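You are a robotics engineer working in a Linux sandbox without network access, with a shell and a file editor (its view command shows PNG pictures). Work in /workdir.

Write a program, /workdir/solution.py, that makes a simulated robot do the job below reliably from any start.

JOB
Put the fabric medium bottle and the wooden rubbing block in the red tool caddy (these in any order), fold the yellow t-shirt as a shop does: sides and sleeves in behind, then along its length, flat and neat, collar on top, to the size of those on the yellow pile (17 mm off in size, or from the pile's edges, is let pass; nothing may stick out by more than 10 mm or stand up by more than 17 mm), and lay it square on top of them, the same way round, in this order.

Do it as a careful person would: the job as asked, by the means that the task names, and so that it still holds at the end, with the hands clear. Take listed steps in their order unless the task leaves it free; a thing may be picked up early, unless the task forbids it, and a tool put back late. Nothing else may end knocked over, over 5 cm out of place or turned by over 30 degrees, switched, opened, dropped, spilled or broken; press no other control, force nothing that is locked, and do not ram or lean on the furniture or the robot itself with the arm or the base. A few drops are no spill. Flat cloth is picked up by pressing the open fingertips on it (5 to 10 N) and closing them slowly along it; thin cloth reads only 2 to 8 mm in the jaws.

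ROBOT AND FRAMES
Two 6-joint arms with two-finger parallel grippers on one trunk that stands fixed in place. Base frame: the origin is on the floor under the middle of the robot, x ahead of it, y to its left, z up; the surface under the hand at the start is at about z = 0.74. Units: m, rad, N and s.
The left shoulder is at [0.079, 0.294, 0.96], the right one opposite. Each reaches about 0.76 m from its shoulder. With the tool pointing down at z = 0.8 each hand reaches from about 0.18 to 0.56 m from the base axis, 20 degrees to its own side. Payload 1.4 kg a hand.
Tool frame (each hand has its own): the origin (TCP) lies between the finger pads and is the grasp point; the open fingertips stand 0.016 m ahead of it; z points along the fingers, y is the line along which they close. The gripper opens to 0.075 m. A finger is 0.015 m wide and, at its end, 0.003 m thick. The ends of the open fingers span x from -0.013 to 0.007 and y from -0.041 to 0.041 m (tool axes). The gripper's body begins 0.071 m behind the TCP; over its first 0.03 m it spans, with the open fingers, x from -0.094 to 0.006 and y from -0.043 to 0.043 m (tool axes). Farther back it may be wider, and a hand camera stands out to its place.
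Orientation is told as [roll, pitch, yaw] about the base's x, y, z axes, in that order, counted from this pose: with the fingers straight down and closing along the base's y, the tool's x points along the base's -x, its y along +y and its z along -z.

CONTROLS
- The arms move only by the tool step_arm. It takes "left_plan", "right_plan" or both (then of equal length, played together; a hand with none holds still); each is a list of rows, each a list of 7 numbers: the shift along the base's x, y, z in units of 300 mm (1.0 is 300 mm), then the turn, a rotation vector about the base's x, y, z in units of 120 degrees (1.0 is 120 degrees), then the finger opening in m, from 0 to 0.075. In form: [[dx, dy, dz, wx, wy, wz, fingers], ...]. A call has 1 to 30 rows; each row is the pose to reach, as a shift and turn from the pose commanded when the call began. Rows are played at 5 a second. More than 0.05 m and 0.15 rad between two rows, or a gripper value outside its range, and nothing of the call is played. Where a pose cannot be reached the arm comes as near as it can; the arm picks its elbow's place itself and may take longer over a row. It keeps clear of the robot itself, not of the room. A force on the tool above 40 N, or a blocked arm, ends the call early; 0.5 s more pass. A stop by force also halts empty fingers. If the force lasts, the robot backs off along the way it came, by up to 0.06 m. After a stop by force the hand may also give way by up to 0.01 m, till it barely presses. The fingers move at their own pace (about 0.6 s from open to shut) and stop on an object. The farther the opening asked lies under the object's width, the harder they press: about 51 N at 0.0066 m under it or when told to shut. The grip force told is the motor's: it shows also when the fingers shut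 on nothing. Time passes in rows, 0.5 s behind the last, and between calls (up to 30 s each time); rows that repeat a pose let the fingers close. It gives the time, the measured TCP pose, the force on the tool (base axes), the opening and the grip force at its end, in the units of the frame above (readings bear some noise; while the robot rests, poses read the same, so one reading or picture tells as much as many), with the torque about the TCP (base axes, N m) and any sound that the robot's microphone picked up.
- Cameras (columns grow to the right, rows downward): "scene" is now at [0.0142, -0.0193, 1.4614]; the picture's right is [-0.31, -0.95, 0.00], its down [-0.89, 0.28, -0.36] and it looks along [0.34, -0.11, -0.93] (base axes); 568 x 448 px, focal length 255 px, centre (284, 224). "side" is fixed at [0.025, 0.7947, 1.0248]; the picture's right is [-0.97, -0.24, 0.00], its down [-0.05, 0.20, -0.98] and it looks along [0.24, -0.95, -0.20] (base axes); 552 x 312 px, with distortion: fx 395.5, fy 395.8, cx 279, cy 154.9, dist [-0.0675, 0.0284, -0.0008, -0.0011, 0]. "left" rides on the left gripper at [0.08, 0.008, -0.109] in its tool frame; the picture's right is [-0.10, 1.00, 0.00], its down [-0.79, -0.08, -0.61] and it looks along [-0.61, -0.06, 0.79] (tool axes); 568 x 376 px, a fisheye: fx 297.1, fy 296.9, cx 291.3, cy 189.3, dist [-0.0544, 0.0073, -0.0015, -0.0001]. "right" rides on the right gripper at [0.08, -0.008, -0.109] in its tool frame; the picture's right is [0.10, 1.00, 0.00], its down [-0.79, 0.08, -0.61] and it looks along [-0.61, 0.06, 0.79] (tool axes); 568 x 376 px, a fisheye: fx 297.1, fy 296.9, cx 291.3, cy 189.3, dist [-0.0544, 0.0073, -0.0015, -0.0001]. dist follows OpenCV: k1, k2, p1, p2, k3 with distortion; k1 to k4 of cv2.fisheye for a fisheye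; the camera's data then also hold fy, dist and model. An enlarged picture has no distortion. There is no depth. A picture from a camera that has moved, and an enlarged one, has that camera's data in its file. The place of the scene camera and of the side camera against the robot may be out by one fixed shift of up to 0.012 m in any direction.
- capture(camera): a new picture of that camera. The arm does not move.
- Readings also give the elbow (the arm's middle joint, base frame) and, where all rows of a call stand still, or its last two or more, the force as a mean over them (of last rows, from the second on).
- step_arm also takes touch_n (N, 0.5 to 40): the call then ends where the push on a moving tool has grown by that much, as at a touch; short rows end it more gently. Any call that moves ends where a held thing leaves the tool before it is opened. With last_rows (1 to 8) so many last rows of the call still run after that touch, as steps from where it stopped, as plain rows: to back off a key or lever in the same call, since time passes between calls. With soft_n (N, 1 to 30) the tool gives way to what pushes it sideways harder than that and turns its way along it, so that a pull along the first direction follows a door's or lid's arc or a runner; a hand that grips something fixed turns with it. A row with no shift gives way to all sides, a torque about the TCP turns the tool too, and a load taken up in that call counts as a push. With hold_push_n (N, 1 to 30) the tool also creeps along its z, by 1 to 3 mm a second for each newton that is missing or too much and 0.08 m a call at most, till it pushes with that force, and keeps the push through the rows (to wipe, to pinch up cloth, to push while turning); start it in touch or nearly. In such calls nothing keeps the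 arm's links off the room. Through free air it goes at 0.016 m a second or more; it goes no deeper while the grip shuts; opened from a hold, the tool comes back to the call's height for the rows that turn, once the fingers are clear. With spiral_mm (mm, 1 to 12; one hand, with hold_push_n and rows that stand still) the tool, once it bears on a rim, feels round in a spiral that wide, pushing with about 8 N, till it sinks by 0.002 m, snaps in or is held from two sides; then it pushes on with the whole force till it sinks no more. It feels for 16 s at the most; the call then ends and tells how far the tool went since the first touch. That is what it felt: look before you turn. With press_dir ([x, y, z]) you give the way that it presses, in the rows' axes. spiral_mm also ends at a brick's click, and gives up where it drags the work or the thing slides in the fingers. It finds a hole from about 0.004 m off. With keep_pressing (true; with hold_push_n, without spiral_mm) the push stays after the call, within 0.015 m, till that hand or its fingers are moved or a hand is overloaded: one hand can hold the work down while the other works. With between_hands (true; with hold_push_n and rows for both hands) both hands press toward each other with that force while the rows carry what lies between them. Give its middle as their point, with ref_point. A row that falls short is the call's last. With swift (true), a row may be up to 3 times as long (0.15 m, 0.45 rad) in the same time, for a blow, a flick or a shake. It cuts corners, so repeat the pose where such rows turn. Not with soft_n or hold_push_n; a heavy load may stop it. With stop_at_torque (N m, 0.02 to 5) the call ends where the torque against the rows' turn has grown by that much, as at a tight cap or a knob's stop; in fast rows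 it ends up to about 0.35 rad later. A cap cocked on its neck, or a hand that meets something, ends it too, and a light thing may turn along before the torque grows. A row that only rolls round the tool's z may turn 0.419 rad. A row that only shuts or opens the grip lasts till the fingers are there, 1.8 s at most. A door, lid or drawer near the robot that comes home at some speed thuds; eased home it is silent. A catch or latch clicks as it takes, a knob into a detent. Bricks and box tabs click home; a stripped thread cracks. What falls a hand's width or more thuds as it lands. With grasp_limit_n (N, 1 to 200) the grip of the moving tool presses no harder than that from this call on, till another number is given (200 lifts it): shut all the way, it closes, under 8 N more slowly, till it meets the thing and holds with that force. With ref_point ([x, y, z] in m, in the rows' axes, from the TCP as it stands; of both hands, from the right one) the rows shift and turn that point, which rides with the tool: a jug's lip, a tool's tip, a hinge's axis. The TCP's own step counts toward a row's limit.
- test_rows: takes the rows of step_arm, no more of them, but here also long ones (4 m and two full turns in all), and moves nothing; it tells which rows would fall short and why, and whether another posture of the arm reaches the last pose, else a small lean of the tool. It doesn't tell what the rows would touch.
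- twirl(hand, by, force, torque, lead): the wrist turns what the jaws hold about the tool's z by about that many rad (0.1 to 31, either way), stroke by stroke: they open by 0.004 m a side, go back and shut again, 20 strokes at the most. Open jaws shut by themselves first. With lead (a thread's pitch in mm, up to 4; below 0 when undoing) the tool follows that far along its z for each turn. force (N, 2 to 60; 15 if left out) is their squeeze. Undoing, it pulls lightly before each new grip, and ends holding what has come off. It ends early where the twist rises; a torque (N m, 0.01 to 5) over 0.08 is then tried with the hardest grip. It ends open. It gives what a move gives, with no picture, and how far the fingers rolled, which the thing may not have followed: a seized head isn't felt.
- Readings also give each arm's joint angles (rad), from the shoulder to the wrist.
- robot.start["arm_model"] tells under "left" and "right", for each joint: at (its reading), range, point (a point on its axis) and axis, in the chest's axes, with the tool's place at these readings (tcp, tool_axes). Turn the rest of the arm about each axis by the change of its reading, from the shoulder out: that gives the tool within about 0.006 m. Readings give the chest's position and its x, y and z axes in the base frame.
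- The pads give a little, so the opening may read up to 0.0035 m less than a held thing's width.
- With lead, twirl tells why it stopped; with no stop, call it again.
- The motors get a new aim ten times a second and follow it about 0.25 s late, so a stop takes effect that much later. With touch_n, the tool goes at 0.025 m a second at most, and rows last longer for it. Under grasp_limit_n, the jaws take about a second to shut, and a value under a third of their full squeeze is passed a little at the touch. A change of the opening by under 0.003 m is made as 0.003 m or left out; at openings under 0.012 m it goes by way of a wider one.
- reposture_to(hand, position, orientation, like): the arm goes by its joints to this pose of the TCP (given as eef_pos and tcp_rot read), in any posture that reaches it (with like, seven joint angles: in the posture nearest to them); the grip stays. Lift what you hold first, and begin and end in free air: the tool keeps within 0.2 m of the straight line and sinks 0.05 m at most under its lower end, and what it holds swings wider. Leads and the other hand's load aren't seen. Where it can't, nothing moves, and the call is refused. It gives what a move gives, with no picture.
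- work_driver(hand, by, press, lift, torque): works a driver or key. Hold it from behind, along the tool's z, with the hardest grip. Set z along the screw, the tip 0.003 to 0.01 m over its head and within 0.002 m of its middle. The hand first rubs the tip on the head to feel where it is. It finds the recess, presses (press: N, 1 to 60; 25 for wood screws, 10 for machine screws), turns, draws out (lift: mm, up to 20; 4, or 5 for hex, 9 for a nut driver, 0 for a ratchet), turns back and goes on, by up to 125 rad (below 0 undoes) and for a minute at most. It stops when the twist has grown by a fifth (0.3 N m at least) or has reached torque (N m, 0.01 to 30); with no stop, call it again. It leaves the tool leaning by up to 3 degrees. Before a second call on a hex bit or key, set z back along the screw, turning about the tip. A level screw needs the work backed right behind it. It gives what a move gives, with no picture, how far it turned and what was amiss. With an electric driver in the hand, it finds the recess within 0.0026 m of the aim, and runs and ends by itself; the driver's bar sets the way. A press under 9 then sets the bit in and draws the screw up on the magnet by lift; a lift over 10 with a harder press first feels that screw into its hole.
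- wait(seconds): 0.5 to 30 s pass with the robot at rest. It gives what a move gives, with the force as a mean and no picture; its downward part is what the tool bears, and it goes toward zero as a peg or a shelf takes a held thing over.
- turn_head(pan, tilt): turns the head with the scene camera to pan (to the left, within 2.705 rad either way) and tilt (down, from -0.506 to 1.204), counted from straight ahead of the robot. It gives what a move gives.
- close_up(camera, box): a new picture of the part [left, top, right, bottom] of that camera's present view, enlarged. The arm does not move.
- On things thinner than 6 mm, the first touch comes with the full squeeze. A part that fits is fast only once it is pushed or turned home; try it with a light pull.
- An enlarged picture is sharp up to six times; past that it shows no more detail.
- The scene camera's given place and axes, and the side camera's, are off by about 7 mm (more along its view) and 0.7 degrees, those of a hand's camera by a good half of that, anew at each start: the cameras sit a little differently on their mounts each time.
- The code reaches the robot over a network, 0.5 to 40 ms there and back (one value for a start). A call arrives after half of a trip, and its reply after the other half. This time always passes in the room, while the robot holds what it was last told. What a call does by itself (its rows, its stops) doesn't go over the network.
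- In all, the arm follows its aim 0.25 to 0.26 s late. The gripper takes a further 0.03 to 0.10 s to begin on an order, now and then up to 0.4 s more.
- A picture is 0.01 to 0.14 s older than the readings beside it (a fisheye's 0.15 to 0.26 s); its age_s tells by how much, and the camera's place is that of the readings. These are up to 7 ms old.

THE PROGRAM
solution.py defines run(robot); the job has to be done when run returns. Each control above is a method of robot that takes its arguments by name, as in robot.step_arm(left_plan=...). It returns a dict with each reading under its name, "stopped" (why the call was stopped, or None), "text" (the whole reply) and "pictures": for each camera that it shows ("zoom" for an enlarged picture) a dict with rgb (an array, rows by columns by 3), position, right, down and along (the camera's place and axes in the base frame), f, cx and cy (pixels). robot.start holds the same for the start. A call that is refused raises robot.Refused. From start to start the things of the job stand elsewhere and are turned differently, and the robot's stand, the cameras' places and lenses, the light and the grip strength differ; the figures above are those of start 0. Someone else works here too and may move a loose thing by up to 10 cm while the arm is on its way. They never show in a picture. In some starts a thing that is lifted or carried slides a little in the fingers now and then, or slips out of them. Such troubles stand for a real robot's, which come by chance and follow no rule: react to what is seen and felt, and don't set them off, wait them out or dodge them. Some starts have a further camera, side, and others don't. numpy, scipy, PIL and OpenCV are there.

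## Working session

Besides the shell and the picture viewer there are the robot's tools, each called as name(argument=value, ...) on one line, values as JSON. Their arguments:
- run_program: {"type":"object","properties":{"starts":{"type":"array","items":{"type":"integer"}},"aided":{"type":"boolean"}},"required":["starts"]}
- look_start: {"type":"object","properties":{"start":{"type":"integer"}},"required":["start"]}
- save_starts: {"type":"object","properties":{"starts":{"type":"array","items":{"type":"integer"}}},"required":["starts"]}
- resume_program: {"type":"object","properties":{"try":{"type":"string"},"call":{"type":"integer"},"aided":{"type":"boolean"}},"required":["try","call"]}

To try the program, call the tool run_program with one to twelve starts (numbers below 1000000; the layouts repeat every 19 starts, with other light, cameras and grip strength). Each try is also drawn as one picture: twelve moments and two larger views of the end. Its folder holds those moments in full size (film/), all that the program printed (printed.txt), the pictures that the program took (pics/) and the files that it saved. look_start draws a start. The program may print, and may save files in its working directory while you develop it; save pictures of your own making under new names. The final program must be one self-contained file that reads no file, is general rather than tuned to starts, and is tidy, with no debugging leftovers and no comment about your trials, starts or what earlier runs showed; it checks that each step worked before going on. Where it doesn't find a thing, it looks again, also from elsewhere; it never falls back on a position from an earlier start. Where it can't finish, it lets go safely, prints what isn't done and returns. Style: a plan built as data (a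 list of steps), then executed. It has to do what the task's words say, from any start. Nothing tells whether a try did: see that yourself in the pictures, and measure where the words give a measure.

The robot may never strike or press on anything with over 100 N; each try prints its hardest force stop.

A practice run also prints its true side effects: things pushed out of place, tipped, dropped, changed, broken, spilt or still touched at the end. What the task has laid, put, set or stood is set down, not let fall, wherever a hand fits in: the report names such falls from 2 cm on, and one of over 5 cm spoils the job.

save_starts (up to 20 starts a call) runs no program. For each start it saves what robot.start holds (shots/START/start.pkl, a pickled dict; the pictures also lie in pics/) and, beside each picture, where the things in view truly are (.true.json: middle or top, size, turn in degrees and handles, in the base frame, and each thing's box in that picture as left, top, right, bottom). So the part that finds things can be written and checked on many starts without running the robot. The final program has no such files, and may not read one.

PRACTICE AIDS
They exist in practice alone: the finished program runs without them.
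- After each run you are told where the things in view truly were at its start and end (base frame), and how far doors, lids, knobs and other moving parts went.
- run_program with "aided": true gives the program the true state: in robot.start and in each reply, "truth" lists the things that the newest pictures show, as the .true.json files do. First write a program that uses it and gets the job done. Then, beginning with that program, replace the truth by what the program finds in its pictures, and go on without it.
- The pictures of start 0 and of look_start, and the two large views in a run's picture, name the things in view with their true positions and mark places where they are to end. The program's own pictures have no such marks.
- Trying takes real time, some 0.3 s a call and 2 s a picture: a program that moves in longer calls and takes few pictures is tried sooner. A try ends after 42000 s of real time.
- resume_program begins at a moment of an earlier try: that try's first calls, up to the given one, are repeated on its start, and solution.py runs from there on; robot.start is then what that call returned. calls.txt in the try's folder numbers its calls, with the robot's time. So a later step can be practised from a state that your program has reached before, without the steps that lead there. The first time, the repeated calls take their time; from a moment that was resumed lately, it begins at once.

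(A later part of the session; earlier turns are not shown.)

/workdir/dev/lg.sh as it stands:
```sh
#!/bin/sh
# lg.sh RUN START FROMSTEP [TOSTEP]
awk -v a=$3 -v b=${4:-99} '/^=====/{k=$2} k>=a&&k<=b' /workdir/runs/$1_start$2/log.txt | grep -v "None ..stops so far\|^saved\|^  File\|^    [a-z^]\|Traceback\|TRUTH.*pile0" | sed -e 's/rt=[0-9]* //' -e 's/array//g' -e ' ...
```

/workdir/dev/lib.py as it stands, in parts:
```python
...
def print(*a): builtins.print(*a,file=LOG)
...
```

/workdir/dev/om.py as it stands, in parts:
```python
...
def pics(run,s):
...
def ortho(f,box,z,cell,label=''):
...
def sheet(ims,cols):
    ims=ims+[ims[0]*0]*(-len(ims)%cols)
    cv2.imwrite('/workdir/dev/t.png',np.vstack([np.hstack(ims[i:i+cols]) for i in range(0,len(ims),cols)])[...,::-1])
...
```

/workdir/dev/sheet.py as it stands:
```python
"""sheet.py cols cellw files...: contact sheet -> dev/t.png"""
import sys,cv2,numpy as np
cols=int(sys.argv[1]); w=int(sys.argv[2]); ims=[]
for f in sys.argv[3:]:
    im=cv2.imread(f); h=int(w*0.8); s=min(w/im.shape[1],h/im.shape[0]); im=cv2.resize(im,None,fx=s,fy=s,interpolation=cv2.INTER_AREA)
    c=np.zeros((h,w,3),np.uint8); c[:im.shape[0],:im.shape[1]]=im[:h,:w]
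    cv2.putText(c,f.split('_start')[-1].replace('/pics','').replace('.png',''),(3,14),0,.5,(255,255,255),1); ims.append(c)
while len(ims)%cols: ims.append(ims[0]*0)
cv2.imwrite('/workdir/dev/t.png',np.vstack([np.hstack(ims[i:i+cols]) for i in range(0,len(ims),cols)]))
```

View /workdir/runs/036_start40/film/10_355s.png

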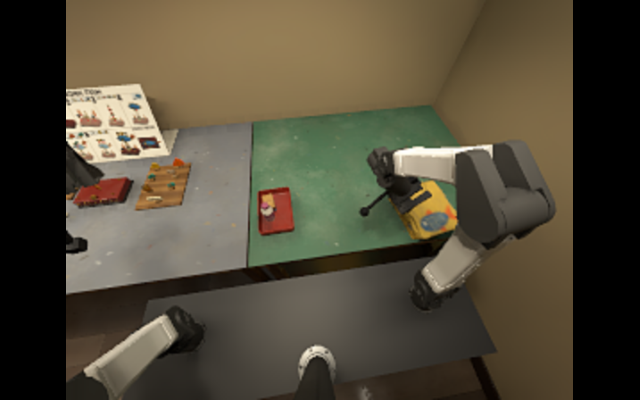

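```bash
cd /workdir; W=200 dev/lg.sh 036 40 10 | sed -n 1,44p; tail -5 runs/036_start40/calls.txt; grep -n "^30[0-9]\|^ *30[0-9]" runs/036_start40/calls.txt | cut -c1-400
```

```text
===== 10 slide the pile back to its place
#281 look<see_print close_up
#283 t=310.8 move<push_pile n=25 R p=[ 0.3403 -0.0286 0.8589] e=[-1 6 -1] lean=[ 90 -11 0] F=[-4.9, -6.3, -1.8] w=0.0746 g=0.1
#284 t=311.5 settle<push_pile n=1 R p=[ 0.3391 -0.038 0.8576] e=[-3 1 -2] lean=[ 91 -12 1] F=[4.5, 8.8, -0.4] w=0.0746 g=0.0
#285 t=313.0 push_pile<return_pile n=5 R p=[ 0.338 -0.0398 0.7639] e=[-4 -1 4] lean=[ 91 -12 1] F=[-0.8, 0.2, 2.8] w=0.0746 g=0.1
#286 t=314.2 touch_down<push_pile n=3 R p=[ 0.339 -0.0378 0.7561] e=[-3 1 6] lean=[ 91 -12 0] F=[-0.4, 0.0, 1.9] w=0.0746 g=0.1
#287 t=315.3 touch_down<push_pile n=3 R p=[ 0.339 -0.0379 0.7502] e=[-3 1 6] lean=[ 91 -12 0] F=[-0.1, -0.9, 2.5] w=0.0746 g=0.0
#288 t=316.4 touch_down<push_pile n=3 R p=[ 0.3389 -0.0376 0.7435] e=[-3 2 6] lean=[ 91 -12 0] F=[-0.3, -0.6, 2.4] w=0.0746 g=0.0
#289 t=317.6 touch_down<push_pile n=3 R p=[ 0.3394 -0.0383 0.7403] e=[-2 1 6] lean=[ 91 -12 0] F=[-4.6, -3.4, 9.2] w=0.0745 g=0.2
#290 t=318.7 touch_down<push_pile n=3 R p=[ 0.3395 -0.0384 0.7405] e=[-2 1 6] lean=[ 91 -12 0] F=[-3.3, -0.7, 8.0] w=0.0745 g=0.1
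#291 t=322.1 push_pile<return_pile n=14 R p=[ 0.3485 -0.2846 0.7493] e=[-4 4 1] lean=[100 -11 1] F=[4.3, 3.1, -2.0] w=0.0746 g=0.0
#292 t=322.8 settle<push_pile n=1 R p=[ 0.3512 -0.2879 0.7494] e=[-4 3 1] lean=[101 -11 1] F=[-2.2, 1.5, -1.2] w=0.0748 g=0.1
#293 t=323.5 push_pile<return_pile n=1 R p=[ 0.3535 -0.264 0.7604] e=[3 2 0] lean=[103 -11 0] F=[0.2, 0.5, -2.9] w=0.0746 g=0.1
#295 t=330.2 move<park n=30 R p=[ 0.4201 -0.4145 1.2753] e=[ 0 5 -5] lean=[-13 78 0] F=[-0.6, -1.7, -2.4] w=0.0448 g=0.0
#296 t=331.0 park<push_pile reposture_to {'hand': 'right', 'position': [0.39880079110472744, -0.4136645204475075, 1.2913977143846678], 'orientation': [1.942890293094024e-16, -1.3962634015954636, -0.26
#297 look<see_print close_up
PILE Frame(origin=([ 0.3641, -0.3939]), angle=np.float64(7.806664985171573)) Frame(origin=([ 0.4286, -0.6884]), angle=np.float64(1.8853098765476655))
HOOK home
#298 return_pile close_up
#299 t=332.1 return_pile wait {'seconds': 0.5}
TRUTH home yellow t-shirt {'centre': [0.343, -0.395, 0.792], 'corners': [[0.237, -0.318, 0.801], [0.262, -0.493, 0.798], [0.448, -0.491, 0.778], [0.447, -0.306, 0.792]], 'top_z': 0.814, 'own_corners':
TRUTH home pile {'centre': [0.359, -0.389, 0.771], 'yaw': -81.0, 'tilt': 0}
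#301 t=335.4 move<push_pile n=13 R p=[ 0.352 -0.2791 0.8645] e=[ 1 -1 5] lean=[-81 45 -1] F=[-0.2, -0.9, 1.8] w=0.0746 g=0.0
#302 t=336.9 push_pile<return_pile n=5 R p=[ 0.3495 -0.2804 0.7646] e=[-2 -2 5] lean=[-82 45 -1] F=[-0.1, 0.2, 1.7] w=0.0746 g=0.1
#303 t=338.1 touch_down<push_pile n=3 R p=[ 0.3516 -0.2794 0.7586] e=[ 0 -1 6] lean=[-82 45 0] F=[-0.3, -0.1, 2.9] w=0.0746 g=0.0
#304 t=339.2 touch_down<push_pile n=3 R p=[ 0.3518 -0.2795 0.753 ] e=[ 1 -1 6] lean=[-82 45 0] F=[-1.5, -0.2, 2.2] w=0.0746 g=0.1
#305 t=340.4 touch_down<push_pile n=3 R p=[ 0.3516 -0.2795 0.7471] e=[ 0 -1 6] lean=[-82 45 0] F=[-0.9, 0.4, 3.2] w=0.0746 g=0.1
#306 t=341.5 touch_down<push_pile n=3 R p=[ 0.3516 -0.2801 0.7453] e=[ 0 -1 6] lean=[-82 45 0] F=[-3.1, 1.4, 11.2] w=0.0746 g=0.0
#307 t=342.7 touch_down<push_pile n=3 R p=[ 0.3518 -0.28 0.7458] e=[ 0 -1 6] lean=[-82 45 0] F=[-2.0, 0.9, 4.8] w=0.0746 g=0.0
#308 t=344.9 push_pile<return_pile n=12 R p=[ 0.3551 -0.3784 0.7601] e=[0 0 0] lean=[-77 44 0] F=[-3.5, -1.6, 1.5] w=0.0746 g=0.2
 ! stopped in row 8 (right hand): the force on the tool passed its limit at 40 N (the readings are from after the stop); the commanded pose is now the measured one ['stopped in row 8 (right hand): the
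#309 t=345.6 push_pile<return_pile n=1 R p=[ 0.3472 -0.3537 0.7702] e=[-2 0 -2] lean=[-77 44 0] F=[1.3, -0.2, -4.5] w=0.0746 g=0.0
#311 t=349.5 move<park n=16 R p=[ 0.4178 -0.4237 1.2812] e=[-2 -4 1] lean=[-17 81 1] F=[-0.2, 0.1, -3.3] w=0.0448 g=0.2
#312 t=350.2 park<push_pile reposture_to {'hand': 'right', 'position': [0.39880079110472744, -0.4136645204475075, 1.2913977143846678], 'orientation': [1.942890293094024e-16, -1.3962634015954636, -0.26
#313 look<see_print close_up
#314 look<see_print close_up
#315 look<see_print close_up
PILE Frame(origin=([ 0.3716, -0.4785]), angle=np.float64(9.333086839757264)) Frame(origin=([ 0.4286, -0.6884]), angle=np.float64(1.8853098765476655))
HOOK home
#316 return_pile close_up
#317 t=351.8 return_pile wait {'seconds': 0.5}
TRUTH home yellow t-shirt {'centre': [0.35, -0.48, 0.792], 'corners': [[0.242, -0.405, 0.801], [0.272, -0.58, 0.799], [0.459, -0.572, 0.778], [0.452, -0.387, 0.792]], 'top_z': 0.813, 'own_corners': [[
TRUTH home pile {'centre': [0.367, -0.473, 0.771], 'yaw': -80.0, 'tilt': 0}
#319 t=355.0 move<push_pile n=13 R p=[ 0.3554 -0.3613 0.8628] e=[0 2 3] lean=[-80 45 -1] F=[-0.4, -1.4, 0.4] w=0.0746 g=0.2
385 423.0 s test_rows
386 424.3 s step_arm
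387 425.1 s reposture_to
388 425.8 s reposture_to
389 425.8 s close_up
300:300 332.3 s test_rows
301:301 335.4 s step_arm
302:302 336.9 s step_arm
303:303 338.1 s step_arm
304:304 339.2 s step_arm
305:305 340.4 s step_arm
306:306 341.5 s step_arm
307:307 342.7 s step_arm
308:308 344.9 s step_arm
309:309 345.6 s step_arm
```

```bash
cd /workdir; for d in runs/03[3-6]_start*; do echo "== $d"; grep -A1 "push_pile<return_pile n=[0-9]* R" $d/log.txt | grep -v "n=1 R\|n=5 R\|n=6 R\|touch_down\|settle\|^--\|move<park\|test_rows" | sed -e 's/rt=[0-9]* //' -e 's/  */ /g' | cut -c1-150; done
```

```text
== runs/033_start10
== runs/034_start10
== runs/034_start12
#255 t=277.9 push_pile<return_pile n=25 R p=[ 0.3275 -0.4553 0.7447] e=[-5 5 6] lean=[92 -5 0] F=[-4.1, 1.8, 2.9] w=0.075 g=0.0
#273 t=301.0 push_pile<return_pile n=4 R p=[ 0.302 -0.4477 0.7425] e=[0 0 6] lean=[-94 41 -1] F=[1.6, 3.5, 13.2] w=0.075 g=0.0
 ! stopped in row 3 (right hand): the force on the tool passed its limit at 48 N (the readings are from after the stop); the commanded pose is now the
#291 t=321.4 push_pile<return_pile n=4 R p=[ 0.2981 -0.4473 0.742 ] e=[0 0 6] lean=[-92 40 -1] F=[-4.5, 5.8, 14.6] w=0.0746 g=0.0
 ! stopped in row 3 (right hand): the force on the tool passed its limit at 61 N (the readings are from after the stop); the commanded pose is now the
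#308 t=341.2 push_pile<return_pile n=4 R p=[ 0.2963 -0.4466 0.7421] e=[0 0 6] lean=[-93 40 -1] F=[-6.7, 8.8, 17.9] w=0.0746 g=0.2
 ! stopped in row 3 (right hand): the force on the tool passed its limit at 62 N (the readings are from after the stop); the commanded pose is now the
#326 t=361.7 push_pile<return_pile n=4 R p=[ 0.2983 -0.4469 0.7424] e=[0 0 6] lean=[-93 41 -1] F=[-2.3, 4.5, 12.2] w=0.0748 g=0.2
 ! stopped in row 3 (right hand): the force on the tool passed its limit at 56 N (the readings are from after the stop); the commanded pose is now the
== runs/034_start18
#232 t=269.3 push_pile<return_pile n=22 R p=[ 0.3914 -0.3737 0.7355] e=[-7 21 6] lean=[88 -1 1] F=[-6.0, 14.2, 19.4] w=0.0744 g=0.2
#250 t=293.4 push_pile<return_pile n=3 R p=[ 0.3725 -0.3738 0.7358] e=[-8 21 6] lean=[87 -7 2] F=[-5.5, 12.9, 21.2] w=0.0744 g=0.0
#268 t=318.1 push_pile<return_pile n=3 R p=[ 0.37 -0.3759 0.7365] e=[-10 19 6] lean=[87 -8 2] F=[-6.5, 15.1, 22.8] w=0.0744 g=0.1
#286 t=342.7 push_pile<return_pile n=3 R p=[ 0.3683 -0.3772 0.7367] e=[-12 17 6] lean=[87 -8 3] F=[-6.4, 12.5, 21.5] w=0.0744 g=0.1
#304 t=367.2 push_pile<return_pile n=3 R p=[ 0.3663 -0.3762 0.737 ] e=[-14 18 6] lean=[87 -8 3] F=[-5.0, 13.5, 22.6] w=0.0742 g=0.0
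== runs/034_start2
== runs/034_start4
== runs/034_start9
#264 t=298.0 push_pile<return_pile n=27 R p=[ 0.479 -0.4902 0.7418] e=[1 5 6] lean=[90 -5 -1] F=[-6.6, 2.5, 2.1] w=0.0746 g=0.0
== runs/035_start10
#246 t=270.0 push_pile<return_pile n=17 R p=[ 0.3614 -0.2783 0.7463] e=[-2 3 0] lean=[85 -5 1] F=[4.8, 2.6, -2.6] w=0.075 g=0.0
#265 t=297.0 push_pile<return_pile n=11 R p=[ 0.3565 -0.4518 0.7473] e=[0 2 3] lean=[ 83 -11 0] F=[-3.6, 1.2, 3.5] w=0.075 g=0.0
#301 t=345.8 push_pile<return_pile n=4 R p=[ 0.351 -0.4533 0.7515] e=[1 0 5] lean=[ 83 -12 -1] F=[-3.1, 0.6, 2.5] w=0.075 g=0.0
== runs/035_start12
#247 t=264.3 push_pile<return_pile n=17 R p=[ 0.3382 -0.2976 0.7461] e=[-4 1 -3] lean=[ 90 -11 1] F=[3.1, 2.5, -3.9] w=0.075 g=0.1
#266 t=291.4 push_pile<return_pile n=11 R p=[ 0.3169 -0.4765 0.7487] e=[-5 4 3] lean=[ 90 -12 1] F=[-1.7, 1.8, -1.4] w=0.075 g=0.1
#283 t=313.5 push_pile<return_pile n=4 R p=[ 0.2941 -0.5174 0.7541] e=[-9 4 0] lean=[-88 43 -1] F=[3.4, -0.5, -3.6] w=0.075 g=0.0
#300 t=332.6 push_pile<return_pile n=4 R p=[ 0.2937 -0.5182 0.7548] e=[-9 3 0] lean=[-87 44 -1] F=[3.7, 0.0, -4.1] w=0.075 g=0.0
#315 t=349.9 push_pile<return_pile n=4 R p=[ 0.2943 -0.5204 0.7567] e=[-8 1 2] lean=[-87 44 -1] F=[3.3, -0.5, -3.6] w=0.075 g=0.2
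== runs/035_start18
#251 t=279.0 push_pile<return_pile n=17 R p=[ 0.3801 -0.273 0.7446] e=[-4 4 -1] lean=[87 -5 1] F=[3.9, 2.4, -2.6] w=0.0749 g=0.1
#270 t=305.2 push_pile<return_pile n=7 R p=[ 0.3767 -0.3898 0.7426] e=[-3 4 0] lean=[ 86 -11 0] F=[-4.1, 1.4, 3.0] w=0.0749 g=0.1
#291 t=331.6 push_pile<return_pile n=4 R p=[ 0.3797 -0.3921 0.7452] e=[0 1 3] lean=[ 86 -12 -1] F=[-3.5, 0.9, 1.7] w=0.0749 g=0.1
#311 t=357.1 push_pile<return_pile n=4 R p=[ 0.3812 -0.3939 0.7473] e=[2 0 5] lean=[ 86 -12 -1] F=[-4.4, -0.7, 1.7] w=0.0749 g=0.0
== runs/035_start2
#305 t=332.6 push_pile<return_pile n=17 R p=[ 0.3722 -0.3372 0.7518] e=[-8 2 -1] lean=[ 89 -11 1] F=[3.9, 1.9, -2.2] w=0.075 g=0.1
#323 t=359.3 push_pile<return_pile n=12 R p=[ 0.3874 -0.5513 0.752 ] e=[-6 1 2] lean=[ 88 -20 0] F=[-4.4, 2.5, 3.3] w=0.075 g=0.1
== runs/035_start4
#258 t=285.6 push_pile<return_pile n=17 R p=[ 0.4121 -0.2988 0.7536] e=[-4 3 -2] lean=[ 87 -11 1] F=[3.9, 1.6, -2.9] w=0.075 g=0.0
== runs/035_start7
== runs/036_start10
#229 t=267.3 push_pile<return_pile n=14 R p=[ 0.3486 -0.2206 0.7468] e=[-4 2 0] lean=[93 -5 1] F=[3.4, 3.6, -1.8] w=0.075 g=0.1
#248 t=294.2 push_pile<return_pile n=8 R p=[ 0.3509 -0.3538 0.748 ] e=[-5 2 3] lean=[ 94 -11 0] F=[-0.9, 1.0, -1.3] w=0.075 g=0.0
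== runs/036_start12
== runs/036_start28
#249 t=282.8 push_pile<return_pile n=14 R p=[ 0.3799 -0.2033 0.7516] e=[-5 2 -2] lean=[108 1 1] F=[4.2, 3.6, -2.5] w=0.0747 g=0.6
#267 t=309.8 push_pile<return_pile n=12 R p=[ 0.4642 -0.3969 0.7554] e=[0 2 6] lean=[102 -12 -1] F=[-4.5, 1.2, 2.6] w=0.0747 g=0.0
#285 t=337.4 push_pile<return_pile n=7 R p=[ 0.5155 -0.4836 0.7546] e=[4 1 7] lean=[ 87 -12 -1] F=[-7.5, 2.1, 3.2] w=0.0747 g=0.1
== runs/036_start4
== runs/036_start40
#291 t=322.1 push_pile<return_pile n=14 R p=[ 0.3485 -0.2846 0.7493] e=[-4 4 1] lean=[100 -11 1] F=[4.3, 3.1, -2.0] w=0.0746 g=0.0
#308 t=344.9 push_pile<return_pile n=12 R p=[ 0.3551 -0.3784 0.7601] e=[0 0 0] lean=[-77 44 0] F=[-3.5, -1.6, 1.5] w=0.0746 g=0.2
 ! stopped in row 8 (right hand): the force on the tool passed its limit at 40 N (the readings are from after the stop); the commanded pose is now the
#325 t=362.9 push_pile<return_pile n=8 R p=[ 0.3553 -0.4337 0.7599] e=[0 0 0] lean=[-74 45 0] F=[2.7, -1.0, -2.8] w=0.0746 g=0.1
 ! stopped in row 7 (right hand): the force on the tool passed its limit at 40 N (the readings are from after the stop); the commanded pose is now the
#342 t=380.1 push_pile<return_pile n=10 R p=[ 0.3549 -0.4712 0.7593] e=[0 0 0] lean=[-72 44 1] F=[-0.3, -1.1, -4.8] w=0.0746 g=0.0
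 ! stopped in row 6 (right hand): the force on the tool passed its limit at 40 N (the readings are from after the stop); the commanded pose is now the
== runs/036_start7
#232 t=279.5 push_pile<return_pile n=14 R p=[ 0.3584 -0.216 0.7489] e=[-4 4 -1] lean=[104 -5 1] F=[3.5, 3.2, -3.0] w=0.0748 g=0.0
#251 t=307.8 push_pile<return_pile n=11 R p=[ 0.4226 -0.3884 0.7542] e=[0 6 9] lean=[ 97 -11 0] F=[-6.3, 6.7, 13.8] w=0.0748 g=0.0
```

```bash
cd /workdir; W=170 dev/lg.sh 036 4 6 9 | grep -v "touch_down\|park\|capture" | cut -c1-260 | head -120
```

```text
===== 6 fold the shirt along its length
#140 look<see_folded close_up
width 0.1674873309533803 Frame(origin=([ 0.7439, -0.1695]), angle=np.float64(-5.157542428376158)) [[-0. 0.0014]
 [-0.1649 0.0163]]
#142 t=160.8 move<approach n=20 L p=[ 0.522 -0.0911 0.8139] e=[-3 -2 4] lean=[-93 43 3] F=[-8.1, 5.7, 0.0] w=0.0448 g=0.0
#142 t=160.8 move<approach n=20 R p=[ 0.516 -0.208 0.8109] e=[2 1 1] lean=[77 36 0] F=[-8.9, 0.7, 1.9] w=0.0454 g=0.1
 > register (([-1.1, -4. , 2.3, 0. , 0.4, 0. ]), 280)
 > register (([-3.3, 5.8, 1. , -0.4, 0.6, -0.2]), 672)
#146 t=162.0 move<approach n=2 L p=[ 0.53 -0.0872 0.7859] e=[2 1 2] lean=[-92 43 1] F=[-2.3, 1.1, 1.8] w=0.0448 g=0.0
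#146 t=162.0 move<approach n=2 R p=[ 0.5095 -0.2085 0.7874] e=[-3 2 0] lean=[77 36 1] F=[-6.5, 1.2, 2.6] w=0.0454 g=0.1
#147 t=163.0 press_on<pinch n=2 L p=[ 0.5276 -0.0885 0.758 ] e=[-1 0 4] lean=[-92 42 0] F=[0.3, 0.2, 2.9] w=0.0448 g=0.0
#147 t=163.0 press_on<pinch n=2 R p=[ 0.5091 -0.2093 0.7578] e=[-4 1 1] lean=[78 36 2] F=[-6.8, 1.4, 1.5] w=0.0454 g=0.1
 > register (([ 0.4, -0.1, 0.2, -0. , -0.2, 0. ]), 132)
 > register (([ 0.3, -0.1, -0.2, -0.1, -0.2, -0. ]), 228)
misses {'left': ([ 0.0058, -0.0023, 0. ]), 'right': ([-0.0031, 0.0028, 0. ])}
#153 t=167.3 pinch<pinch_across n=1 L p=[ 0.5301 -0.09 0.7669] e=[ 2 -2 -7] lean=[-92 43 1] F=[0.2, 0.6, -3.4] w=0.0448 g=0.0
#153 t=167.3 pinch<pinch_across n=1 R p=[ 0.5161 -0.2075 0.7726] e=[3 3 0] lean=[78 37 1] F=[0.9, -0.1, -3.2] w=0.0454 g=0.1
#155 t=168.2 move<approach n=2 L p=[ 0.5287 -0.0844 0.7852] e=[6 1 1] lean=[-92 42 1] F=[-0.5, 0.7, 1.6] w=0.0448 g=0.0
#155 t=168.2 move<approach n=2 R p=[ 0.5162 -0.2069 0.7914] e=[0 6 4] lean=[77 37 0] F=[-7.6, -0.4, 0.7] w=0.0454 g=0.0
#156 t=169.2 press_on<pinch n=2 L p=[ 0.5225 -0.0831 0.754 ] e=[0 3 0] lean=[-92 42 0] F=[0.7, -0.3, 2.9] w=0.0448 g=0.0
#156 t=169.2 press_on<pinch n=2 R p=[ 0.5145 -0.2106 0.76 ] e=[-1 2 3] lean=[78 36 3] F=[-7.6, 1.0, 2.3] w=0.0454 g=0.0
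 > register (([ 0.8, -0.1, 0.5, -0. , -0.3, 0. ]), 140)
 > register (([ 1.2, -0.7, -0.1, -0.2, -0.2, -0. ]), 172)
misses {'left': ([0.0014, 0.0021, 0. ]), 'right': ([0.001, 0. , 0. ])}
held {'left': ([-0.2195, 0.0585]), 'right': ([-0.2222, -0.0575])}
#162 t=178.3 grip<pinch n=1 L p=[ 0.5306 -0.0915 0.7489] e=[ 8 -6 6] lean=[-93 44 2] F=[4.6, -1.1, 7.6] w=0.0065 g=29.3
#162 t=178.3 grip<pinch n=1 R p=[ 0.5174 -0.2068 0.7489] e=[0 7 6] lean=[78 38 3] F=[-0.4, -0.7, 8.0] w=0.0036 g=53.2
HOOK top
#164 t=182.6 move<carry_cloth n=17 L p=[ 0.2983 -0.0674 0.7577] e=[ 1 1 -3] lean=[-99 38 0] F=[0.2, 0.3, 3.0] w=0.0063 g=28.5
#164 t=182.6 move<carry_cloth n=17 R p=[ 0.283 -0.1851 0.7607] e=[-4 3 0] lean=[78 36 1] F=[1.2, -1.7, 3.6] w=0.0034 g=53.3
#165 fold_length close_up
#166 t=183.6 fold_length wait {'seconds': 0.5}
TRUTH top yellow t-shirt {'centre': [0.354, -0.124, 0.753], 'corners': [[0.279, -0.206, 0.75], [0.473, -0.232, 0.752], [0.492, -0.065, 0.744], [0.281, -0.023, 0.75]], 'to
TRUTH top pile {'centre': [0.444, -0.469, 0.771], 'yaw': -92.0, 'tilt': 0}
#168 t=184.7 move<let_go n=3 L p=[ 0.2857 -0.0694 0.7865] e=[ 4 -2 -5] lean=[-99 39 1] F=[4.7, -3.3, -3.0] w=0.0243 g=0.1
#168 t=184.7 move<let_go n=3 R p=[ 0.2758 -0.1817 0.7905] e=[5 5 0] lean=[78 37 -1] F=[0.5, -1.0, -2.5] w=0.0245 g=0.1
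HOOK folded
#173 fold_length close_up
#174 t=191.9 fold_length wait {'seconds': 0.5}
TRUTH folded yellow t-shirt {'centre': [0.354, -0.124, 0.752], 'corners': [[0.267, -0.2, 0.743], [0.473, -0.232, 0.752], [0.492, -0.065, 0.743], [0.268, -0.032, 0.741]], 
TRUTH folded pile {'centre': [0.444, -0.469, 0.771], 'yaw': -92.0, 'tilt': 0}
errors {'left': ([17.6, -8.5, -9.6, 0.9, -0.6, -0. , 2.6, -1.4, -1.4]), 'right': ([-13.6, 0.5, -0.7, -0.2, -0.3, -0.6, -2.9, -0.3, 1.5])}
TRUTH (last seen) yellow t-shirt {'centre': [0.354, -0.124, 0.752], 'corners': [[0.267, -0.2, 0.743], [0.473, -0.232, 0.752], [0.492, -0.065, 0.743], [0.268, -0.032, 0.74
TRUTH (last seen) pile {'centre': [0.444, -0.469, 0.771], 'yaw': -92.0, 'tilt': 0}
===== 7 slide the shirt outward
#175 look<see_folded close_up
 > measure_packet (Frame(origin=([ 0.4981, -0.163 ]), angle=-8.259732436122562), np.float64(0.2396))
#177 t=195.7 move<slide n=15 R p=[ 0.3704 -0.1495 0.7899] e=[-4 -5 0] lean=[-8 23 -1] F=[1.2, -0.2, 3.4] w=0.075 g=0.1
#178 t=196.4 slide<push_shirt_out n=1 R p=[ 0.3699 -0.1492 0.7669] e=[-5 -4 0] lean=[-8 23 -2] F=[-0.4, -1.7, 1.6] w=0.075 g=0.0
#182 t=202.7 slide<push_shirt_out n=12 R p=[ 0.6115 -0.102 0.748 ] e=[8 1 6] lean=[-4 26 -1] F=[-8.9, -2.8, 3.7] w=0.075 g=0.0
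#183 t=203.4 slide<push_shirt_out n=1 R p=[ 0.6126 -0.103 0.7522] e=[18 5 6] lean=[-3 28 0] F=[8.4, 6.0, 4.6] w=0.0749 g=0.0
#184 t=205.1 slide<push_shirt_out n=6 R p=[ 0.6192 -0.103 0.7905] e=[ 7 0 -6] lean=[-3 25 -1] F=[9.4, 3.8, -2.0] w=0.075 g=0.0
#188 look<see_folded close_up
 > measure_packet (Frame(origin=([ 0.7174, -0.1179]), angle=-4.2375439646145), np.float64(0.2556))
HOOK pushed
#189 push_shirt_out close_up
#190 t=210.9 push_shirt_out wait {'seconds': 0.5}
TRUTH pushed yellow t-shirt {'centre': [0.567, -0.086, 0.753], 'corners': [[0.449, -0.021, 0.749], [0.527, -0.195, 0.755], [0.726, -0.141, 0.749], [0.681, 0.022, 0.743]],
TRUTH pushed pile {'centre': [0.444, -0.469, 0.771], 'yaw': -92.0, 'tilt': 0}
errors {'left': ([17.6, -8.5, -9.6, 0.9, -0.6, -0. , 2.6, -1.4, -1.4]), 'right': ([-13.6, 0.5, -0.7, -0.2, -0.3, -0.6, -2.9, -0.3, 1.5])}
TRUTH (last seen) yellow t-shirt {'centre': [0.567, -0.086, 0.753], 'corners': [[0.449, -0.021, 0.749], [0.527, -0.195, 0.755], [0.726, -0.141, 0.749], [0.681, 0.022, 0.7
TRUTH (last seen) pile {'centre': [0.444, -0.469, 0.771], 'yaw': -92.0, 'tilt': 0}
===== 8 draw the pile within reach of both hands
#191 look<see_print close_up
 > register (([18.7, 16.2, 0. , -0. , -0. , -2.6]), 632)
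 > see_pile Frame(origin=([ 0.4433, -0.4751]), angle=np.float64(-2.1682663854998316))
#193 t=214.9 move<slide n=14 R p=[ 0.4384 -0.4711 0.8221] e=[-5 4 4] lean=[-3 -1 0] F=[-1.5, 0.0, 1.9] w=0.075 g=0.1
#194 t=215.6 slide<fetch_pile n=1 R p=[ 0.4388 -0.4729 0.7987] e=[-4 2 4] lean=[-3 -1 1] F=[-0.6, 0.1, 2.9] w=0.075 g=0.1
#198 t=221.7 slide<fetch_pile n=11 R p=[ 0.3371 -0.3191 0.7747] e=[ 24 -11 6] lean=[-4 6 -1] F=[4.7, -7.2, 15.7] w=0.0745 g=0.1
#199 t=224.7 slide<fetch_pile n=12 R p=[ 0.298 -0.0941 0.7753] e=[ -5 -16 6] lean=[-2 0 -2] F=[-2.6, -7.4, 14.3] w=0.075 g=0.1
#200 t=225.6 slide<fetch_pile n=2 R p=[ 0.311 -0.0868 0.7762] e=[-21 -14 6] lean=[-4 -4 -2] F=[-8.0, -5.4, 10.0] w=0.0749 g=0.0
#201 t=227.3 slide<fetch_pile n=6 R p=[ 0.3126 -0.0842 0.82 ] e=[2 3 0] lean=[-4 1 1] F=[1.2, 0.5, -3.1] w=0.075 g=0.1
#205 look<see_print close_up
 > register (([ 0.5, 5.2, -0. , -0. , -0. , -1.3]), 582)
 > see_pile Frame(origin=([ 0.3098, -0.0948]), angle=np.float64(-2.807727031247111))
#207 t=235.7 move<slide n=15 R p=[ 0.3061 -0.1004 0.8186] e=[-4 -6 1] lean=[-2 -1 -1] F=[-0.5, -1.1, 2.3] w=0.075 g=0.2
#208 t=236.4 slide<fetch_pile n=1 R p=[ 0.3066 -0.0967 0.7962] e=[-3 -2 1] lean=[-2 -1 -1] F=[-0.2, -0.9, 1.5] w=0.075 g=0.1
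#212 t=240.8 slide<fetch_pile n=2 R p=[ 0.3097 -0.0973 0.7758] e=[-20 -8 6] lean=[-3 -4 -3] F=[-7.2, -4.8, 11.2] w=0.0747 g=0.0
#213 t=241.5 slide<fetch_pile n=1 R p=[ 0.3211 -0.0912 0.7761] e=[-24 -8 6] lean=[-3 -6 -3] F=[-6.9, -3.1, 11.5] w=0.0749 g=0.1
#214 t=243.2 slide<fetch_pile n=6 R p=[ 0.3223 -0.09 0.8156] e=[ 1 1 -4] lean=[-4 0 -1] F=[0.8, -0.8, -3.7] w=0.075 g=0.1
#218 look<see_print close_up
 > register (([ 1.2, 9.8, 0. , -0. , -0. , -2.6]), 650)
 > see_pile Frame(origin=([ 0.3214, -0.0864]), angle=np.float64(-1.3177075499182802))
errors {'left': ([17.6, -8.5, -9.6, 0.9, -0.6, -0. , 2.6, -1.4, -1.4]), 'right': ([-13.6, 0.5, -0.7, -0.2, -0.3, -0.6, -2.9, -0.3, 1.5])}
TRUTH (last seen) yellow t-shirt {'centre': [0.567, -0.086, 0.753], 'corners': [[0.45, -0.021, 0.749], [0.526, -0.195, 0.755], [0.726, -0.141, 0.749], [0.681, 0.022, 0.74
TRUTH (last seen) pile {'centre': [0.323, -0.079, 0.771], 'yaw': -93.0, 'tilt': 0}
===== 9 lay the shirt on the pile
#219 look<pile_view close_up
#221 t=252.9 move<approach n=19 L p=[ 0.4892 -0.0391 0.8108] e=[-4 2 1] lean=[-98 38 -1] F=[-1.9, 1.1, 0.0] w=0.0452 g=0.1
#221 t=252.9 move<approach n=19 R p=[ 0.4822 -0.1601 0.8128] e=[-2 1 3] lean=[77 36 0] F=[-6.0, -0.4, 0.3] w=0.045 g=0.0
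 > register (([-15.4, 0.4, -0.7, 0.4, 2.1, -0.4]), 152)
 > register (([-0.3, -0.5, 0.3, -0.1, -0.2, 0.1]), 380)
#225 t=254.1 move<approach n=2 L p=[ 0.493 -0.0397 0.7904] e=[-4 3 3] lean=[-98 38 -1] F=[0.7, -0.8, 1.0] w=0.0452 g=0.0
#225 t=254.1 move<approach n=2 R p=[ 0.481 -0.1616 0.7874] e=[-5 0 2] lean=[77 36 1] F=[-6.2, -1.3, 1.6] w=0.045 g=0.0
#226 t=255.1 press_on<pinch n=2 L p=[ 0.4888 -0.0404 0.7567] e=[-8 3 0] lean=[-99 38 1] F=[7.0, -3.3, 0.6] w=0.0452 g=0.1
#226 t=255.1 press_on<pinch n=2 R p=[ 0.4826 -0.1632 0.7565] e=[-3 -2 1] lean=[77 35 2] F=[-6.8, -0.3, 2.4] w=0.045 g=0.0
 > register (([ 0. , -0.1, 0.2, -0. , -0. , -0. ]), 14)
 > register (([-0.1, -0.5, -0.2, -0.1, 0.1, -0.1]), 98)
misses {'left': ([ 0.0026, -0.0035, 0. ]), 'right': ([ 0.0008, -0. , 0. ])}
#232 t=259.4 pinch<pinch_across n=1 L p=[ 0.4983 -0.0456 0.7703] e=[ 2 -3 -3] lean=[-98 39 4] F=[1.5, 0.0, -3.3] w=0.0452 g=0.1
#232 t=259.4 pinch<pinch_across n=1 R p=[ 0.4913 -0.1598 0.7737] e=[5 2 1] lean=[78 37 1] F=[-0.3, -0.3, -3.0] w=0.045 g=0.1
#234 t=260.6 move<approach n=3 L p=[ 0.4907 -0.0348 0.7833] e=[-3 5 -4] lean=[-98 37 -1] F=[5.5, -2.3, -0.7] w=0.0452 g=0.1
#234 t=260.6 move<approach n=3 R p=[ 0.4857 -0.1588 0.7897] e=[1 3 4] lean=[77 36 1] F=[-6.6, 0.0, 1.5] w=0.045 g=0.0
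#235 t=261.5 press_on<pinch n=2 L p=[ 0.4908 -0.0376 0.7578] e=[-3 2 1] lean=[-98 38 2] F=[2.0, -0.1, 1.2] w=0.0452 g=0.0
#235 t=261.5 press_on<pinch n=2 R p=[ 0.4837 -0.1646 0.758 ] e=[-1 -3 3] lean=[78 35 3] F=[-4.4, 1.1, 2.7] w=0.045 g=0.1
 > register (([-0.2, -0.1, 0.3, -0. , 0. , -0. ]), 30)
 > register (([ 0.3, -0.2, 0.2, -0. , -0.1, -0. ]), 84)
misses {'left': ([0.0009, 0. , 0. ]), 'right': ([ 0.0018, -0.0008, 0. ])}
#241 t=266.9 grip<pinch n=1 L p=[ 0.5012 -0.045 0.7488] e=[ 7 -5 6] lean=[-98 39 4] F=[-0.6, 1.8, 7.6] w=0.0032 g=52.8
#241 t=266.9 grip<pinch n=1 R p=[ 0.487 -0.1616 0.7486] e=[2 0 6] lean=[78 36 3] F=[-4.9, -1.8, 9.7] w=0.0 g=35.2
#242 t=267.8 pinch<pinch_across n=2 R p=[ 0.4917 -0.1619 0.7813] e=[ 7 -1 -1] lean=[78 37 1] F=[0.2, 0.4, -3.2] w=0.05 g=0.0
#244 t=268.8 move<approach n=2 R p=[ 0.4821 -0.1609 0.7871] e=[-3 0 2] lean=[77 36 1] F=[-5.2, -0.7, 0.9] w=0.05 g=0.0
#245 t=269.7 press_on<pinch n=2 R p=[ 0.4827 -0.1637 0.7566] e=[-2 -2 1] lean=[78 35 2] F=[-5.3, 0.4, 2.3] w=0.05 g=0.0
 > register (([ 0.4, -0.3, 0.3, -0. , -0.1, -0.1]), 90)
misses {'left': ([0.0009, 0. , 0. ]), 'right': ([ 0.0008, -0.0006, 0. ])}
#250 t=274.3 grip<pinch n=1 R p=[ 0.4834 -0.161 0.7487] e=[-2 0 6] lean=[78 37 3] F=[-7.7, -2.3, 8.4] w=0.0 g=41.1
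#251 t=275.2 pinch<pinch_across n=2 R p=[ 0.4918 -0.1626 0.7836] e=[ 7 -1 1] lean=[78 37 1] F=[-0.1, -0.1, -3.4] w=0.0549 g=0.1
#253 t=276.1 move<approach n=2 R p=[ 0.4839 -0.1606 0.7881] e=[-1 1 3] lean=[77 36 1] F=[-6.7, -0.4, 0.4] w=0.0549 g=0.1
#254 t=277.0 press_on<pinch n=2 R p=[ 0.4836 -0.1642 0.757 ] e=[-2 -3 2] lean=[78 35 2] F=[-4.8, 0.6, 1.9] w=0.0549 g=0.1
 > register (([ 0.2, -0.2, 0.1, -0. , -0. , -0. ]), 118)
```

```bash
cd /workdir; cat dev/hk.py dev/tr.py dev/fin.py; python3 dev/tr.py 036 4,40,7,10,28
```

```text
"""hk.py RUN starts tag[,tag] kinds cols cellw : sheet of the pictures taken in hooks. kinds: s(ide) t(op) l r"""
import sys,glob,json,re,os
run,starts,tags,kinds,cols,w=sys.argv[1:7]
out=[]
for s in starts.split(','):
    d=f'/workdir/runs/{run}_start{s}'
    pics=sorted(f for f in glob.glob(d+'/pics/*.png') if not f.split('/')[-1].startswith('000'))
    ev=[];tag=None
    for l in open(d+'/log.txt'):
        if l.startswith('HOOK'): tag=l.split()[1]
        m=re.search(r" (capture|close_up) \{'camera': '(\w+)'",l)
        if m: ev.append((tag,m.group(1),m.group(2)))
        if " wait {" in l: tag=None
    pics=pics[len(pics)-len(ev):]
    for t in tags.split(','):
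        for k in kinds:
            want={'s':('close_up','side'),'t':('close_up','scene'),'l':('capture','left'),'r':('capture','right')}[k]
            out+=[p for p,e in zip(pics,ev) if e==(t,*want)][-1:]
os.system(f'python3 /workdir/dev/sheet.py {cols} {w} '+' '.join(out))
"""tr.py RUN starts: the true shirt at each hook, in its own frame"""
import sys,ast,numpy as np
np.set_printoptions(precision=0,suppress=True,linewidth=200)
for s in sys.argv[2].split(','):
    L=[l for l in open(f'/workdir/runs/{sys.argv[1]}_start{s}/log.txt') if l.startswith('TRUTH')]
    for i,l in enumerate(L):
        tag=l.split()[1]
        if 'yellow t-shirt' in l and tag in('strip','folded','pushed','laid','done','tidied'):
            t=ast.literal_eval(l[l.index('{'):]); c=np.array(t['corners']); c=c[np.argsort(c[:,0])]; c=np.vstack([c[:2][np.argsort(c[:2,1])],c[2:][np.argsort(c[2:,1])]])
            a=c[2:,:2].mean(0)-c[:2,:2].mean(0); a/=np.linalg.norm(a); R=np.array([a,[-a[1],a[0]]]); o=c[:,:2].mean(0)
            f=lambda x:(np.array(x)[...,:2]-o)@R.T*1000
            base=.782 if tag in('laid','done','tidied') else .74
            print(f'{s:>3} {tag:7} top {(t["top_z"]-base)*1000:3.0f} mid {(t["centre"][2]-base)*1000:3.0f} ang {np.degrees(np.arctan2(a[1],a[0])):4.0f} corners',*f(c),'neck',f(t['neck']),'hem',*f(t['own_corners'][:2]),'slv',*f(t['own_corners'][2:]))
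    print()
"""fin.py RUN starts : the shirt's true corners in the frame of the top pile shirt"""
import sys,re,ast,numpy as np
np.set_printoptions(precision=0,suppress=True,linewidth=200)
for s in sys.argv[2].split(','):
    L=[l for l in open(f'/workdir/runs/{sys.argv[1]}_start{s}/log.txt') if l.startswith('TRUTH')]
    seen=None
    for i,l in enumerate(L):
        tag=l.split()[1]
        if 'yellow t-shirt' in l and (tag in('done','home','yellow') or i>=len(L)-3):
            t=ast.literal_eval(l[l.index('{'):]); p=ast.literal_eval(L[i+1][L[i+1].index('{'):]); q=ast.literal_eval(L[i+2][L[i+2].index('{'):]) if i+2<len(L) else p
            if str(t)==seen: continue
            seen=str(t)
            a=np.radians(p['yaw']+90); R=np.array([[np.cos(a),np.sin(a)],[-np.sin(a),np.cos(a)]])
            f=lambda x:(np.array(x)[...,:2]-p['centre'][:2])@R.T*1000
            c=f(t['corners']); c=c[np.lexsort((c[:,1]>0,c[:,0]>0))]
            print(s,tag,'top',round((t['top_z']-.782)*1000),'corners',*c,'neck',f(t['neck']),'hem',*f(t['own_corners'][:2]),'slv',*f(t['own_corners'][2:]),'| pile',p['centre'][:2],p['yaw']+90,'lower',f(q['centre']),q['yaw']-p['yaw'])
  4 strip   top  22 mid   7 ang   -5 corners [-210.  -86.] [-210.   86.] [215. -84.] [204.  84.] neck [215.  -6.] hem [-211.   21.] [-211.  -25.] slv [124.  68.] [129. -73.]
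  4 folded  top  39 mid  12 ang   -9 corners [-97. -83.] [-121.   83.] [112. -84.] [106.  84.] neck [115.  -4.] hem [-57.  37.] [-52.  -8.] slv [26. 66.] [ 29. -68.]
  4 pushed  top  42 mid  13 ang   13 corners [-91. -93.] [-129.   93.] [115. -84.] [106.  84.] neck [117.  -3.] hem [-87.  37.] [-75.  -6.] slv [27. 68.] [ 36. -66.]

 40 strip   top  23 mid   6 ang   -7 corners [-209.  -87.] [-213.   87.] [218. -79.] [204.  79.] neck [215.   1.] hem [-216.   39.] [-206.  -14.] slv [128.  70.] [124. -66.]
 40 folded  top  42 mid  15 ang   -7 corners [-91. -88.] [-104.   88.] [101. -81.] [94. 81.] neck [104.   4.] hem [-76.  22.] [-58. -33.] slv [14. 70.] [ 16. -61.]
 40 pushed  top  43 mid  14 ang    2 corners [-95. -88.] [-107.   88.] [106. -79.] [96. 79.] neck [105.   1.] hem [-81.  21.] [-62. -34.] slv [16. 69.] [ 14. -62.]
 40 done    top  32 mid  10 ang   -4 corners [-90. -88.] [-108.   88.] [ 97. -92.] [102.  92.] neck [99. 28.] hem [101.  36.] [103. -28.] slv [32. 70.] [ 21. -49.]

  7 strip   top  24 mid   7 ang   -4 corners [-216.  -89.] [-207.   89.] [217. -80.] [206.  80.] neck [214.  -9.] hem [-209.   27.] [-215.  -27.] slv [119.  74.] [132. -65.]
  7 folded  top  37 mid  14 ang   -6 corners [-101.  -82.] [-112.   82.] [105. -83.] [108.  83.] neck [110.  -7.] hem [-54.  22.] [-58. -27.] slv [19. 78.] [ 27. -60.]
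  7 pushed  top  35 mid  13 ang    1 corners [-102.  -82.] [-115.   82.] [106. -83.] [111.  83.] neck [114.  -7.] hem [-59.  23.] [-61. -27.] slv [23. 80.] [ 29. -59.]
  7 done    top  31 mid  10 ang    1 corners [-106.  -83.] [-102.   83.] [108. -84.] [101.  84.] neck [107.  -5.] hem [85. 22.] [ 90. -30.] slv [29. 68.] [ 30. -65.]

 10 strip   top  20 mid   7 ang   -5 corners [-211.  -83.] [-210.   83.] [213. -87.] [207.  87.] neck [217.  -1.] hem [-210.   25.] [-206.  -11.] slv [130.  67.] [140. -60.]
 10 folded  top  39 mid  15 ang   -0 corners [-99. -85.] [-105.   85.] [ 99. -87.] [105.  87.] neck [108.   0.] hem [-45.  36.] [-47.   2.] slv [26. 66.] [ 29. -53.]
 10 pushed  top  38 mid  14 ang    1 corners [-100.  -86.] [-107.   86.] [101. -87.] [106.  87.] neck [109.   0.] hem [-49.  34.] [-49.   2.] slv [27. 67.] [ 31. -51.]
 10 done    top  31 mid  10 ang    3 corners [-101.  -84.] [-107.   84.] [102. -88.] [106.  88.] neck [110.  -2.] hem [85. 25.] [ 93. -24.] slv [47. 61.] [ 33. -55.]

 28 strip   top  29 mid   7 ang   -5 corners [-209.  -83.] [-209.   83.] [219. -79.] [199.  79.] neck [214.  -8.] hem [-209.   49.] [-204.   -0.] slv [129.  76.] [130. -56.]
 28 folded  top  40 mid  14 ang   -7 corners [-106.  -85.] [-105.   85.] [113. -83.] [98. 83.] neck [110. -15.] hem [-28.  38.] [-9.  3.] slv [29. 68.] [ 25. -57.]
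 28 pushed  top  39 mid  14 ang   -1 corners [-102.  -85.] [-107.   85.] [109. -87.] [100.  87.] neck [112. -12.] hem [-27.  39.] [-6.  6.] slv [30. 72.] [ 29. -53.]
 28 done    top  30 mid  11 ang   -5 corners [-105.  -79.] [-101.   79.] [112. -91.] [95. 91.] neck [111.  -5.] hem [90. 35.] [ 95. -25.] slv [40. 60.] [ 32. -54.]
```

```bash
cd /workdir; python3 dev/hk.py 036 4,40,7 strip,folded,pushed t 3 520; ls runs/036_start4/pics | head -80 | tr '\n' ' '; cat dev/sheet.py; cat dev/om.py
```

```text
000_left.json 000_left.png 000_right.json 000_right.png 000_scene.json 000_scene.png 000_side.json 000_side.png 007_scene.json 007_scene.png 008_zoom.json 008_zoom.png 011_left.json 011_left.png 012_right.json 012_right.png 018_scene.json 018_scene.png 019_zoom.json 019_zoom.png 020_zoom.json 020_zoom.png 023_left.json 023_left.png 036_left.json 036_left.png 046_zoom.json 046_zoom.png 047_zoom.json 047_zoom.png 050_left.json 050_left.png 081_zoom.json 081_zoom.png 084_left.json 084_left.png 097_left.json 097_left.png 107_zoom.json 107_zoom.png 108_zoom.json 108_zoom.png 112_left.json 112_left.png 131_zoom.json 131_zoom.png 135_right.json 135_right.png 158_side.json 158_side.png 159_zoom.json 159_zoom.png 162_zoom.json 162_zoom.png 165_left.json 165_left.png 166_right.json 166_right.png 174_left.json 174_left.png 175_right.json 175_right.png 183_left.json 183_left.png 184_right.json 184_right.png 189_zoom.json 189_zoom.png 198_zoom.json 198_zoom.png 200_zoom.json 200_zoom.png 214_zoom.json 214_zoom.png 215_zoom.json 215_zoom.png 218_zoom.json 218_zoom.png 233_zoom.json 233_zoom.png """sheet.py cols cellw files...: contact sheet -> dev/t.png"""
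import sys,cv2,numpy as np
cols=int(sys.argv[1]); w=int(sys.argv[2]); ims=[]
for f in sys.argv[3:]:
    im=cv2.imread(f); h=int(w*0.8); s=min(w/im.shape[1],h/im.shape[0]); im=cv2.resize(im,None,fx=s,fy=s,interpolation=cv2.INTER_AREA)
    c=np.zeros((h,w,3),np.uint8); c[:im.shape[0],:im.shape[1]]=im[:h,:w]
    cv2.putText(c,f.split('_start')[-1].replace('/pics','').replace('.png',''),(3,14),0,.5,(255,255,255),1); ims.append(c)
while len(ims)%cols: ims.append(ims[0]*0)
cv2.imwrite('/workdir/dev/t.png',np.vstack([np.hstack(ims[i:i+cols]) for i in range(0,len(ims),cols)]))
"""om.py RUN starts pattern(function name in log of close_up) nth box z cell cols: ortho views of the scene close-ups taken by a function in a step"""
import sys,glob,re; sys.path.insert(0,'/workdir/dev'); sys.path.insert(0,'/workdir')
from cam import load
from main import *
def pics(run,s):
    d=f'/workdir/runs/{run}_start{s}'
    ps=sorted(f for f in glob.glob(d+'/pics/*.png') if not f.split('/')[-1].startswith('000'))
    ev=[];tag=None;step=None
    for l in open(d+'/log.txt'):
        if l.startswith('====='): step=l.split()[1]
        if l.startswith('HOOK'): tag=l.split()[1]
        m=re.search(r"rt=\d+ (\S*) (capture|close_up) \{'camera': '(\w+)'",l)
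        if m: ev.append((step,tag,*m.groups()))
        if " wait {" in l: tag=None
    return list(zip(ps[len(ps)-len(ev):],ev))
def ortho(f,box,z,cell,label=''):
    p=load(f); v=View(p)
    g=np.stack(np.meshgrid(np.arange(box[1],box[0],-cell),np.arange(box[3],box[2],-cell),indexing='ij'),-1)
    px=(v.project(raised(g,z))-.5).astype(np.float32)
    im=cv2.remap(np.ascontiguousarray(p['rgb']),px[...,0],px[...,1],cv2.INTER_LINEAR)
    for x in np.arange(np.ceil(box[0]*20)/20,box[1],.05):
        for y in np.arange(np.ceil(box[2]*20)/20,box[3],.05): cv2.circle(im,(int((box[3]-y)/cell),int((box[1]-x)/cell)),1,(255,255,255),-1)
    cv2.putText(im,label,(3,14),0,.5,(255,255,255),1)
    return im
def sheet(ims,cols):
    ims=ims+[ims[0]*0]*(-len(ims)%cols)
    cv2.imwrite('/workdir/dev/t.png',np.vstack([np.hstack(ims[i:i+cols]) for i in range(0,len(ims),cols)])[...,::-1])
if __name__=='__main__':
    run,starts,keys,box,z,cell,cols=sys.argv[1:8]; ims=[]
    for s in starts.split(','):
        P=pics(run,s)
        for key in keys.split(','):   # step number (its first close-up) or hook tag
            f=[p for p,e in P if e[3:]==('close_up','scene') and (e[0]==key and e[1] is None or e[1]==key)]
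            if f: ims.append(ortho(f[0],eval(box),float(z),float(cell),f'{s}:{key}'))
    sheet(ims,int(cols))Traceback (most recent call last):
  File "/workdir/dev/sheet.py", line 9, in <module>
    cv2.imwrite('/workdir/dev/t.png',np.vstack([np.hstack(ims[i:i+cols]) for i in range(0,len(ims),cols)]))
                                     ~~~~~~~~~^^^^^^^^^^^^^^^^^^^^^^^^^^^^^^^^^^^^^^^^^^^^^^^^^^^^^^^^^^^^
    return _nx.concatenate(arrs, 0, dtype=dtype, casting=casting)
           ~~~~~~~~~~~~~~~^^^^^^^^^^^^^^^^^^^^^^^^^^^^^^^^^^^^^^^
ValueError: need at least one array to concatenate
```

```bash
cd /workdir; python3 - <<'E'
import sys; sys.path.insert(0,'dev')
from om import *
ims=[]
for s in ('4','40','7'):
    P=[(p,e) for p,e in pics('036',s) if e[3:]==('close_up','scene') and 'see_folded' in e[2]]
    print(s,[(p[-12:],e[0]) for p,e in P])
    ims+=[ortho(P[0][0],(.27,.79,-.3,.03),.748,.001,s+' strip'),ortho(P[1][0],(.2,.72,-.3,.03),.755,.001,s+' folded'),ortho(P[2][0],(.3,.82,-.27,.06),.755,.001,s+' pushed')]
ims=[cv2.resize(i,(330,520)) for i in ims]
sheet(ims[:6],6)
E
```

```text
4 [('162_zoom.png', '6'), ('200_zoom.png', '7'), ('214_zoom.png', '7')]
40 [('148_zoom.png', '6'), ('212_zoom.png', '7'), ('228_zoom.png', '7')]
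7 [('125_zoom.png', '6'), ('164_zoom.png', '7'), ('179_zoom.png', '7')]
```

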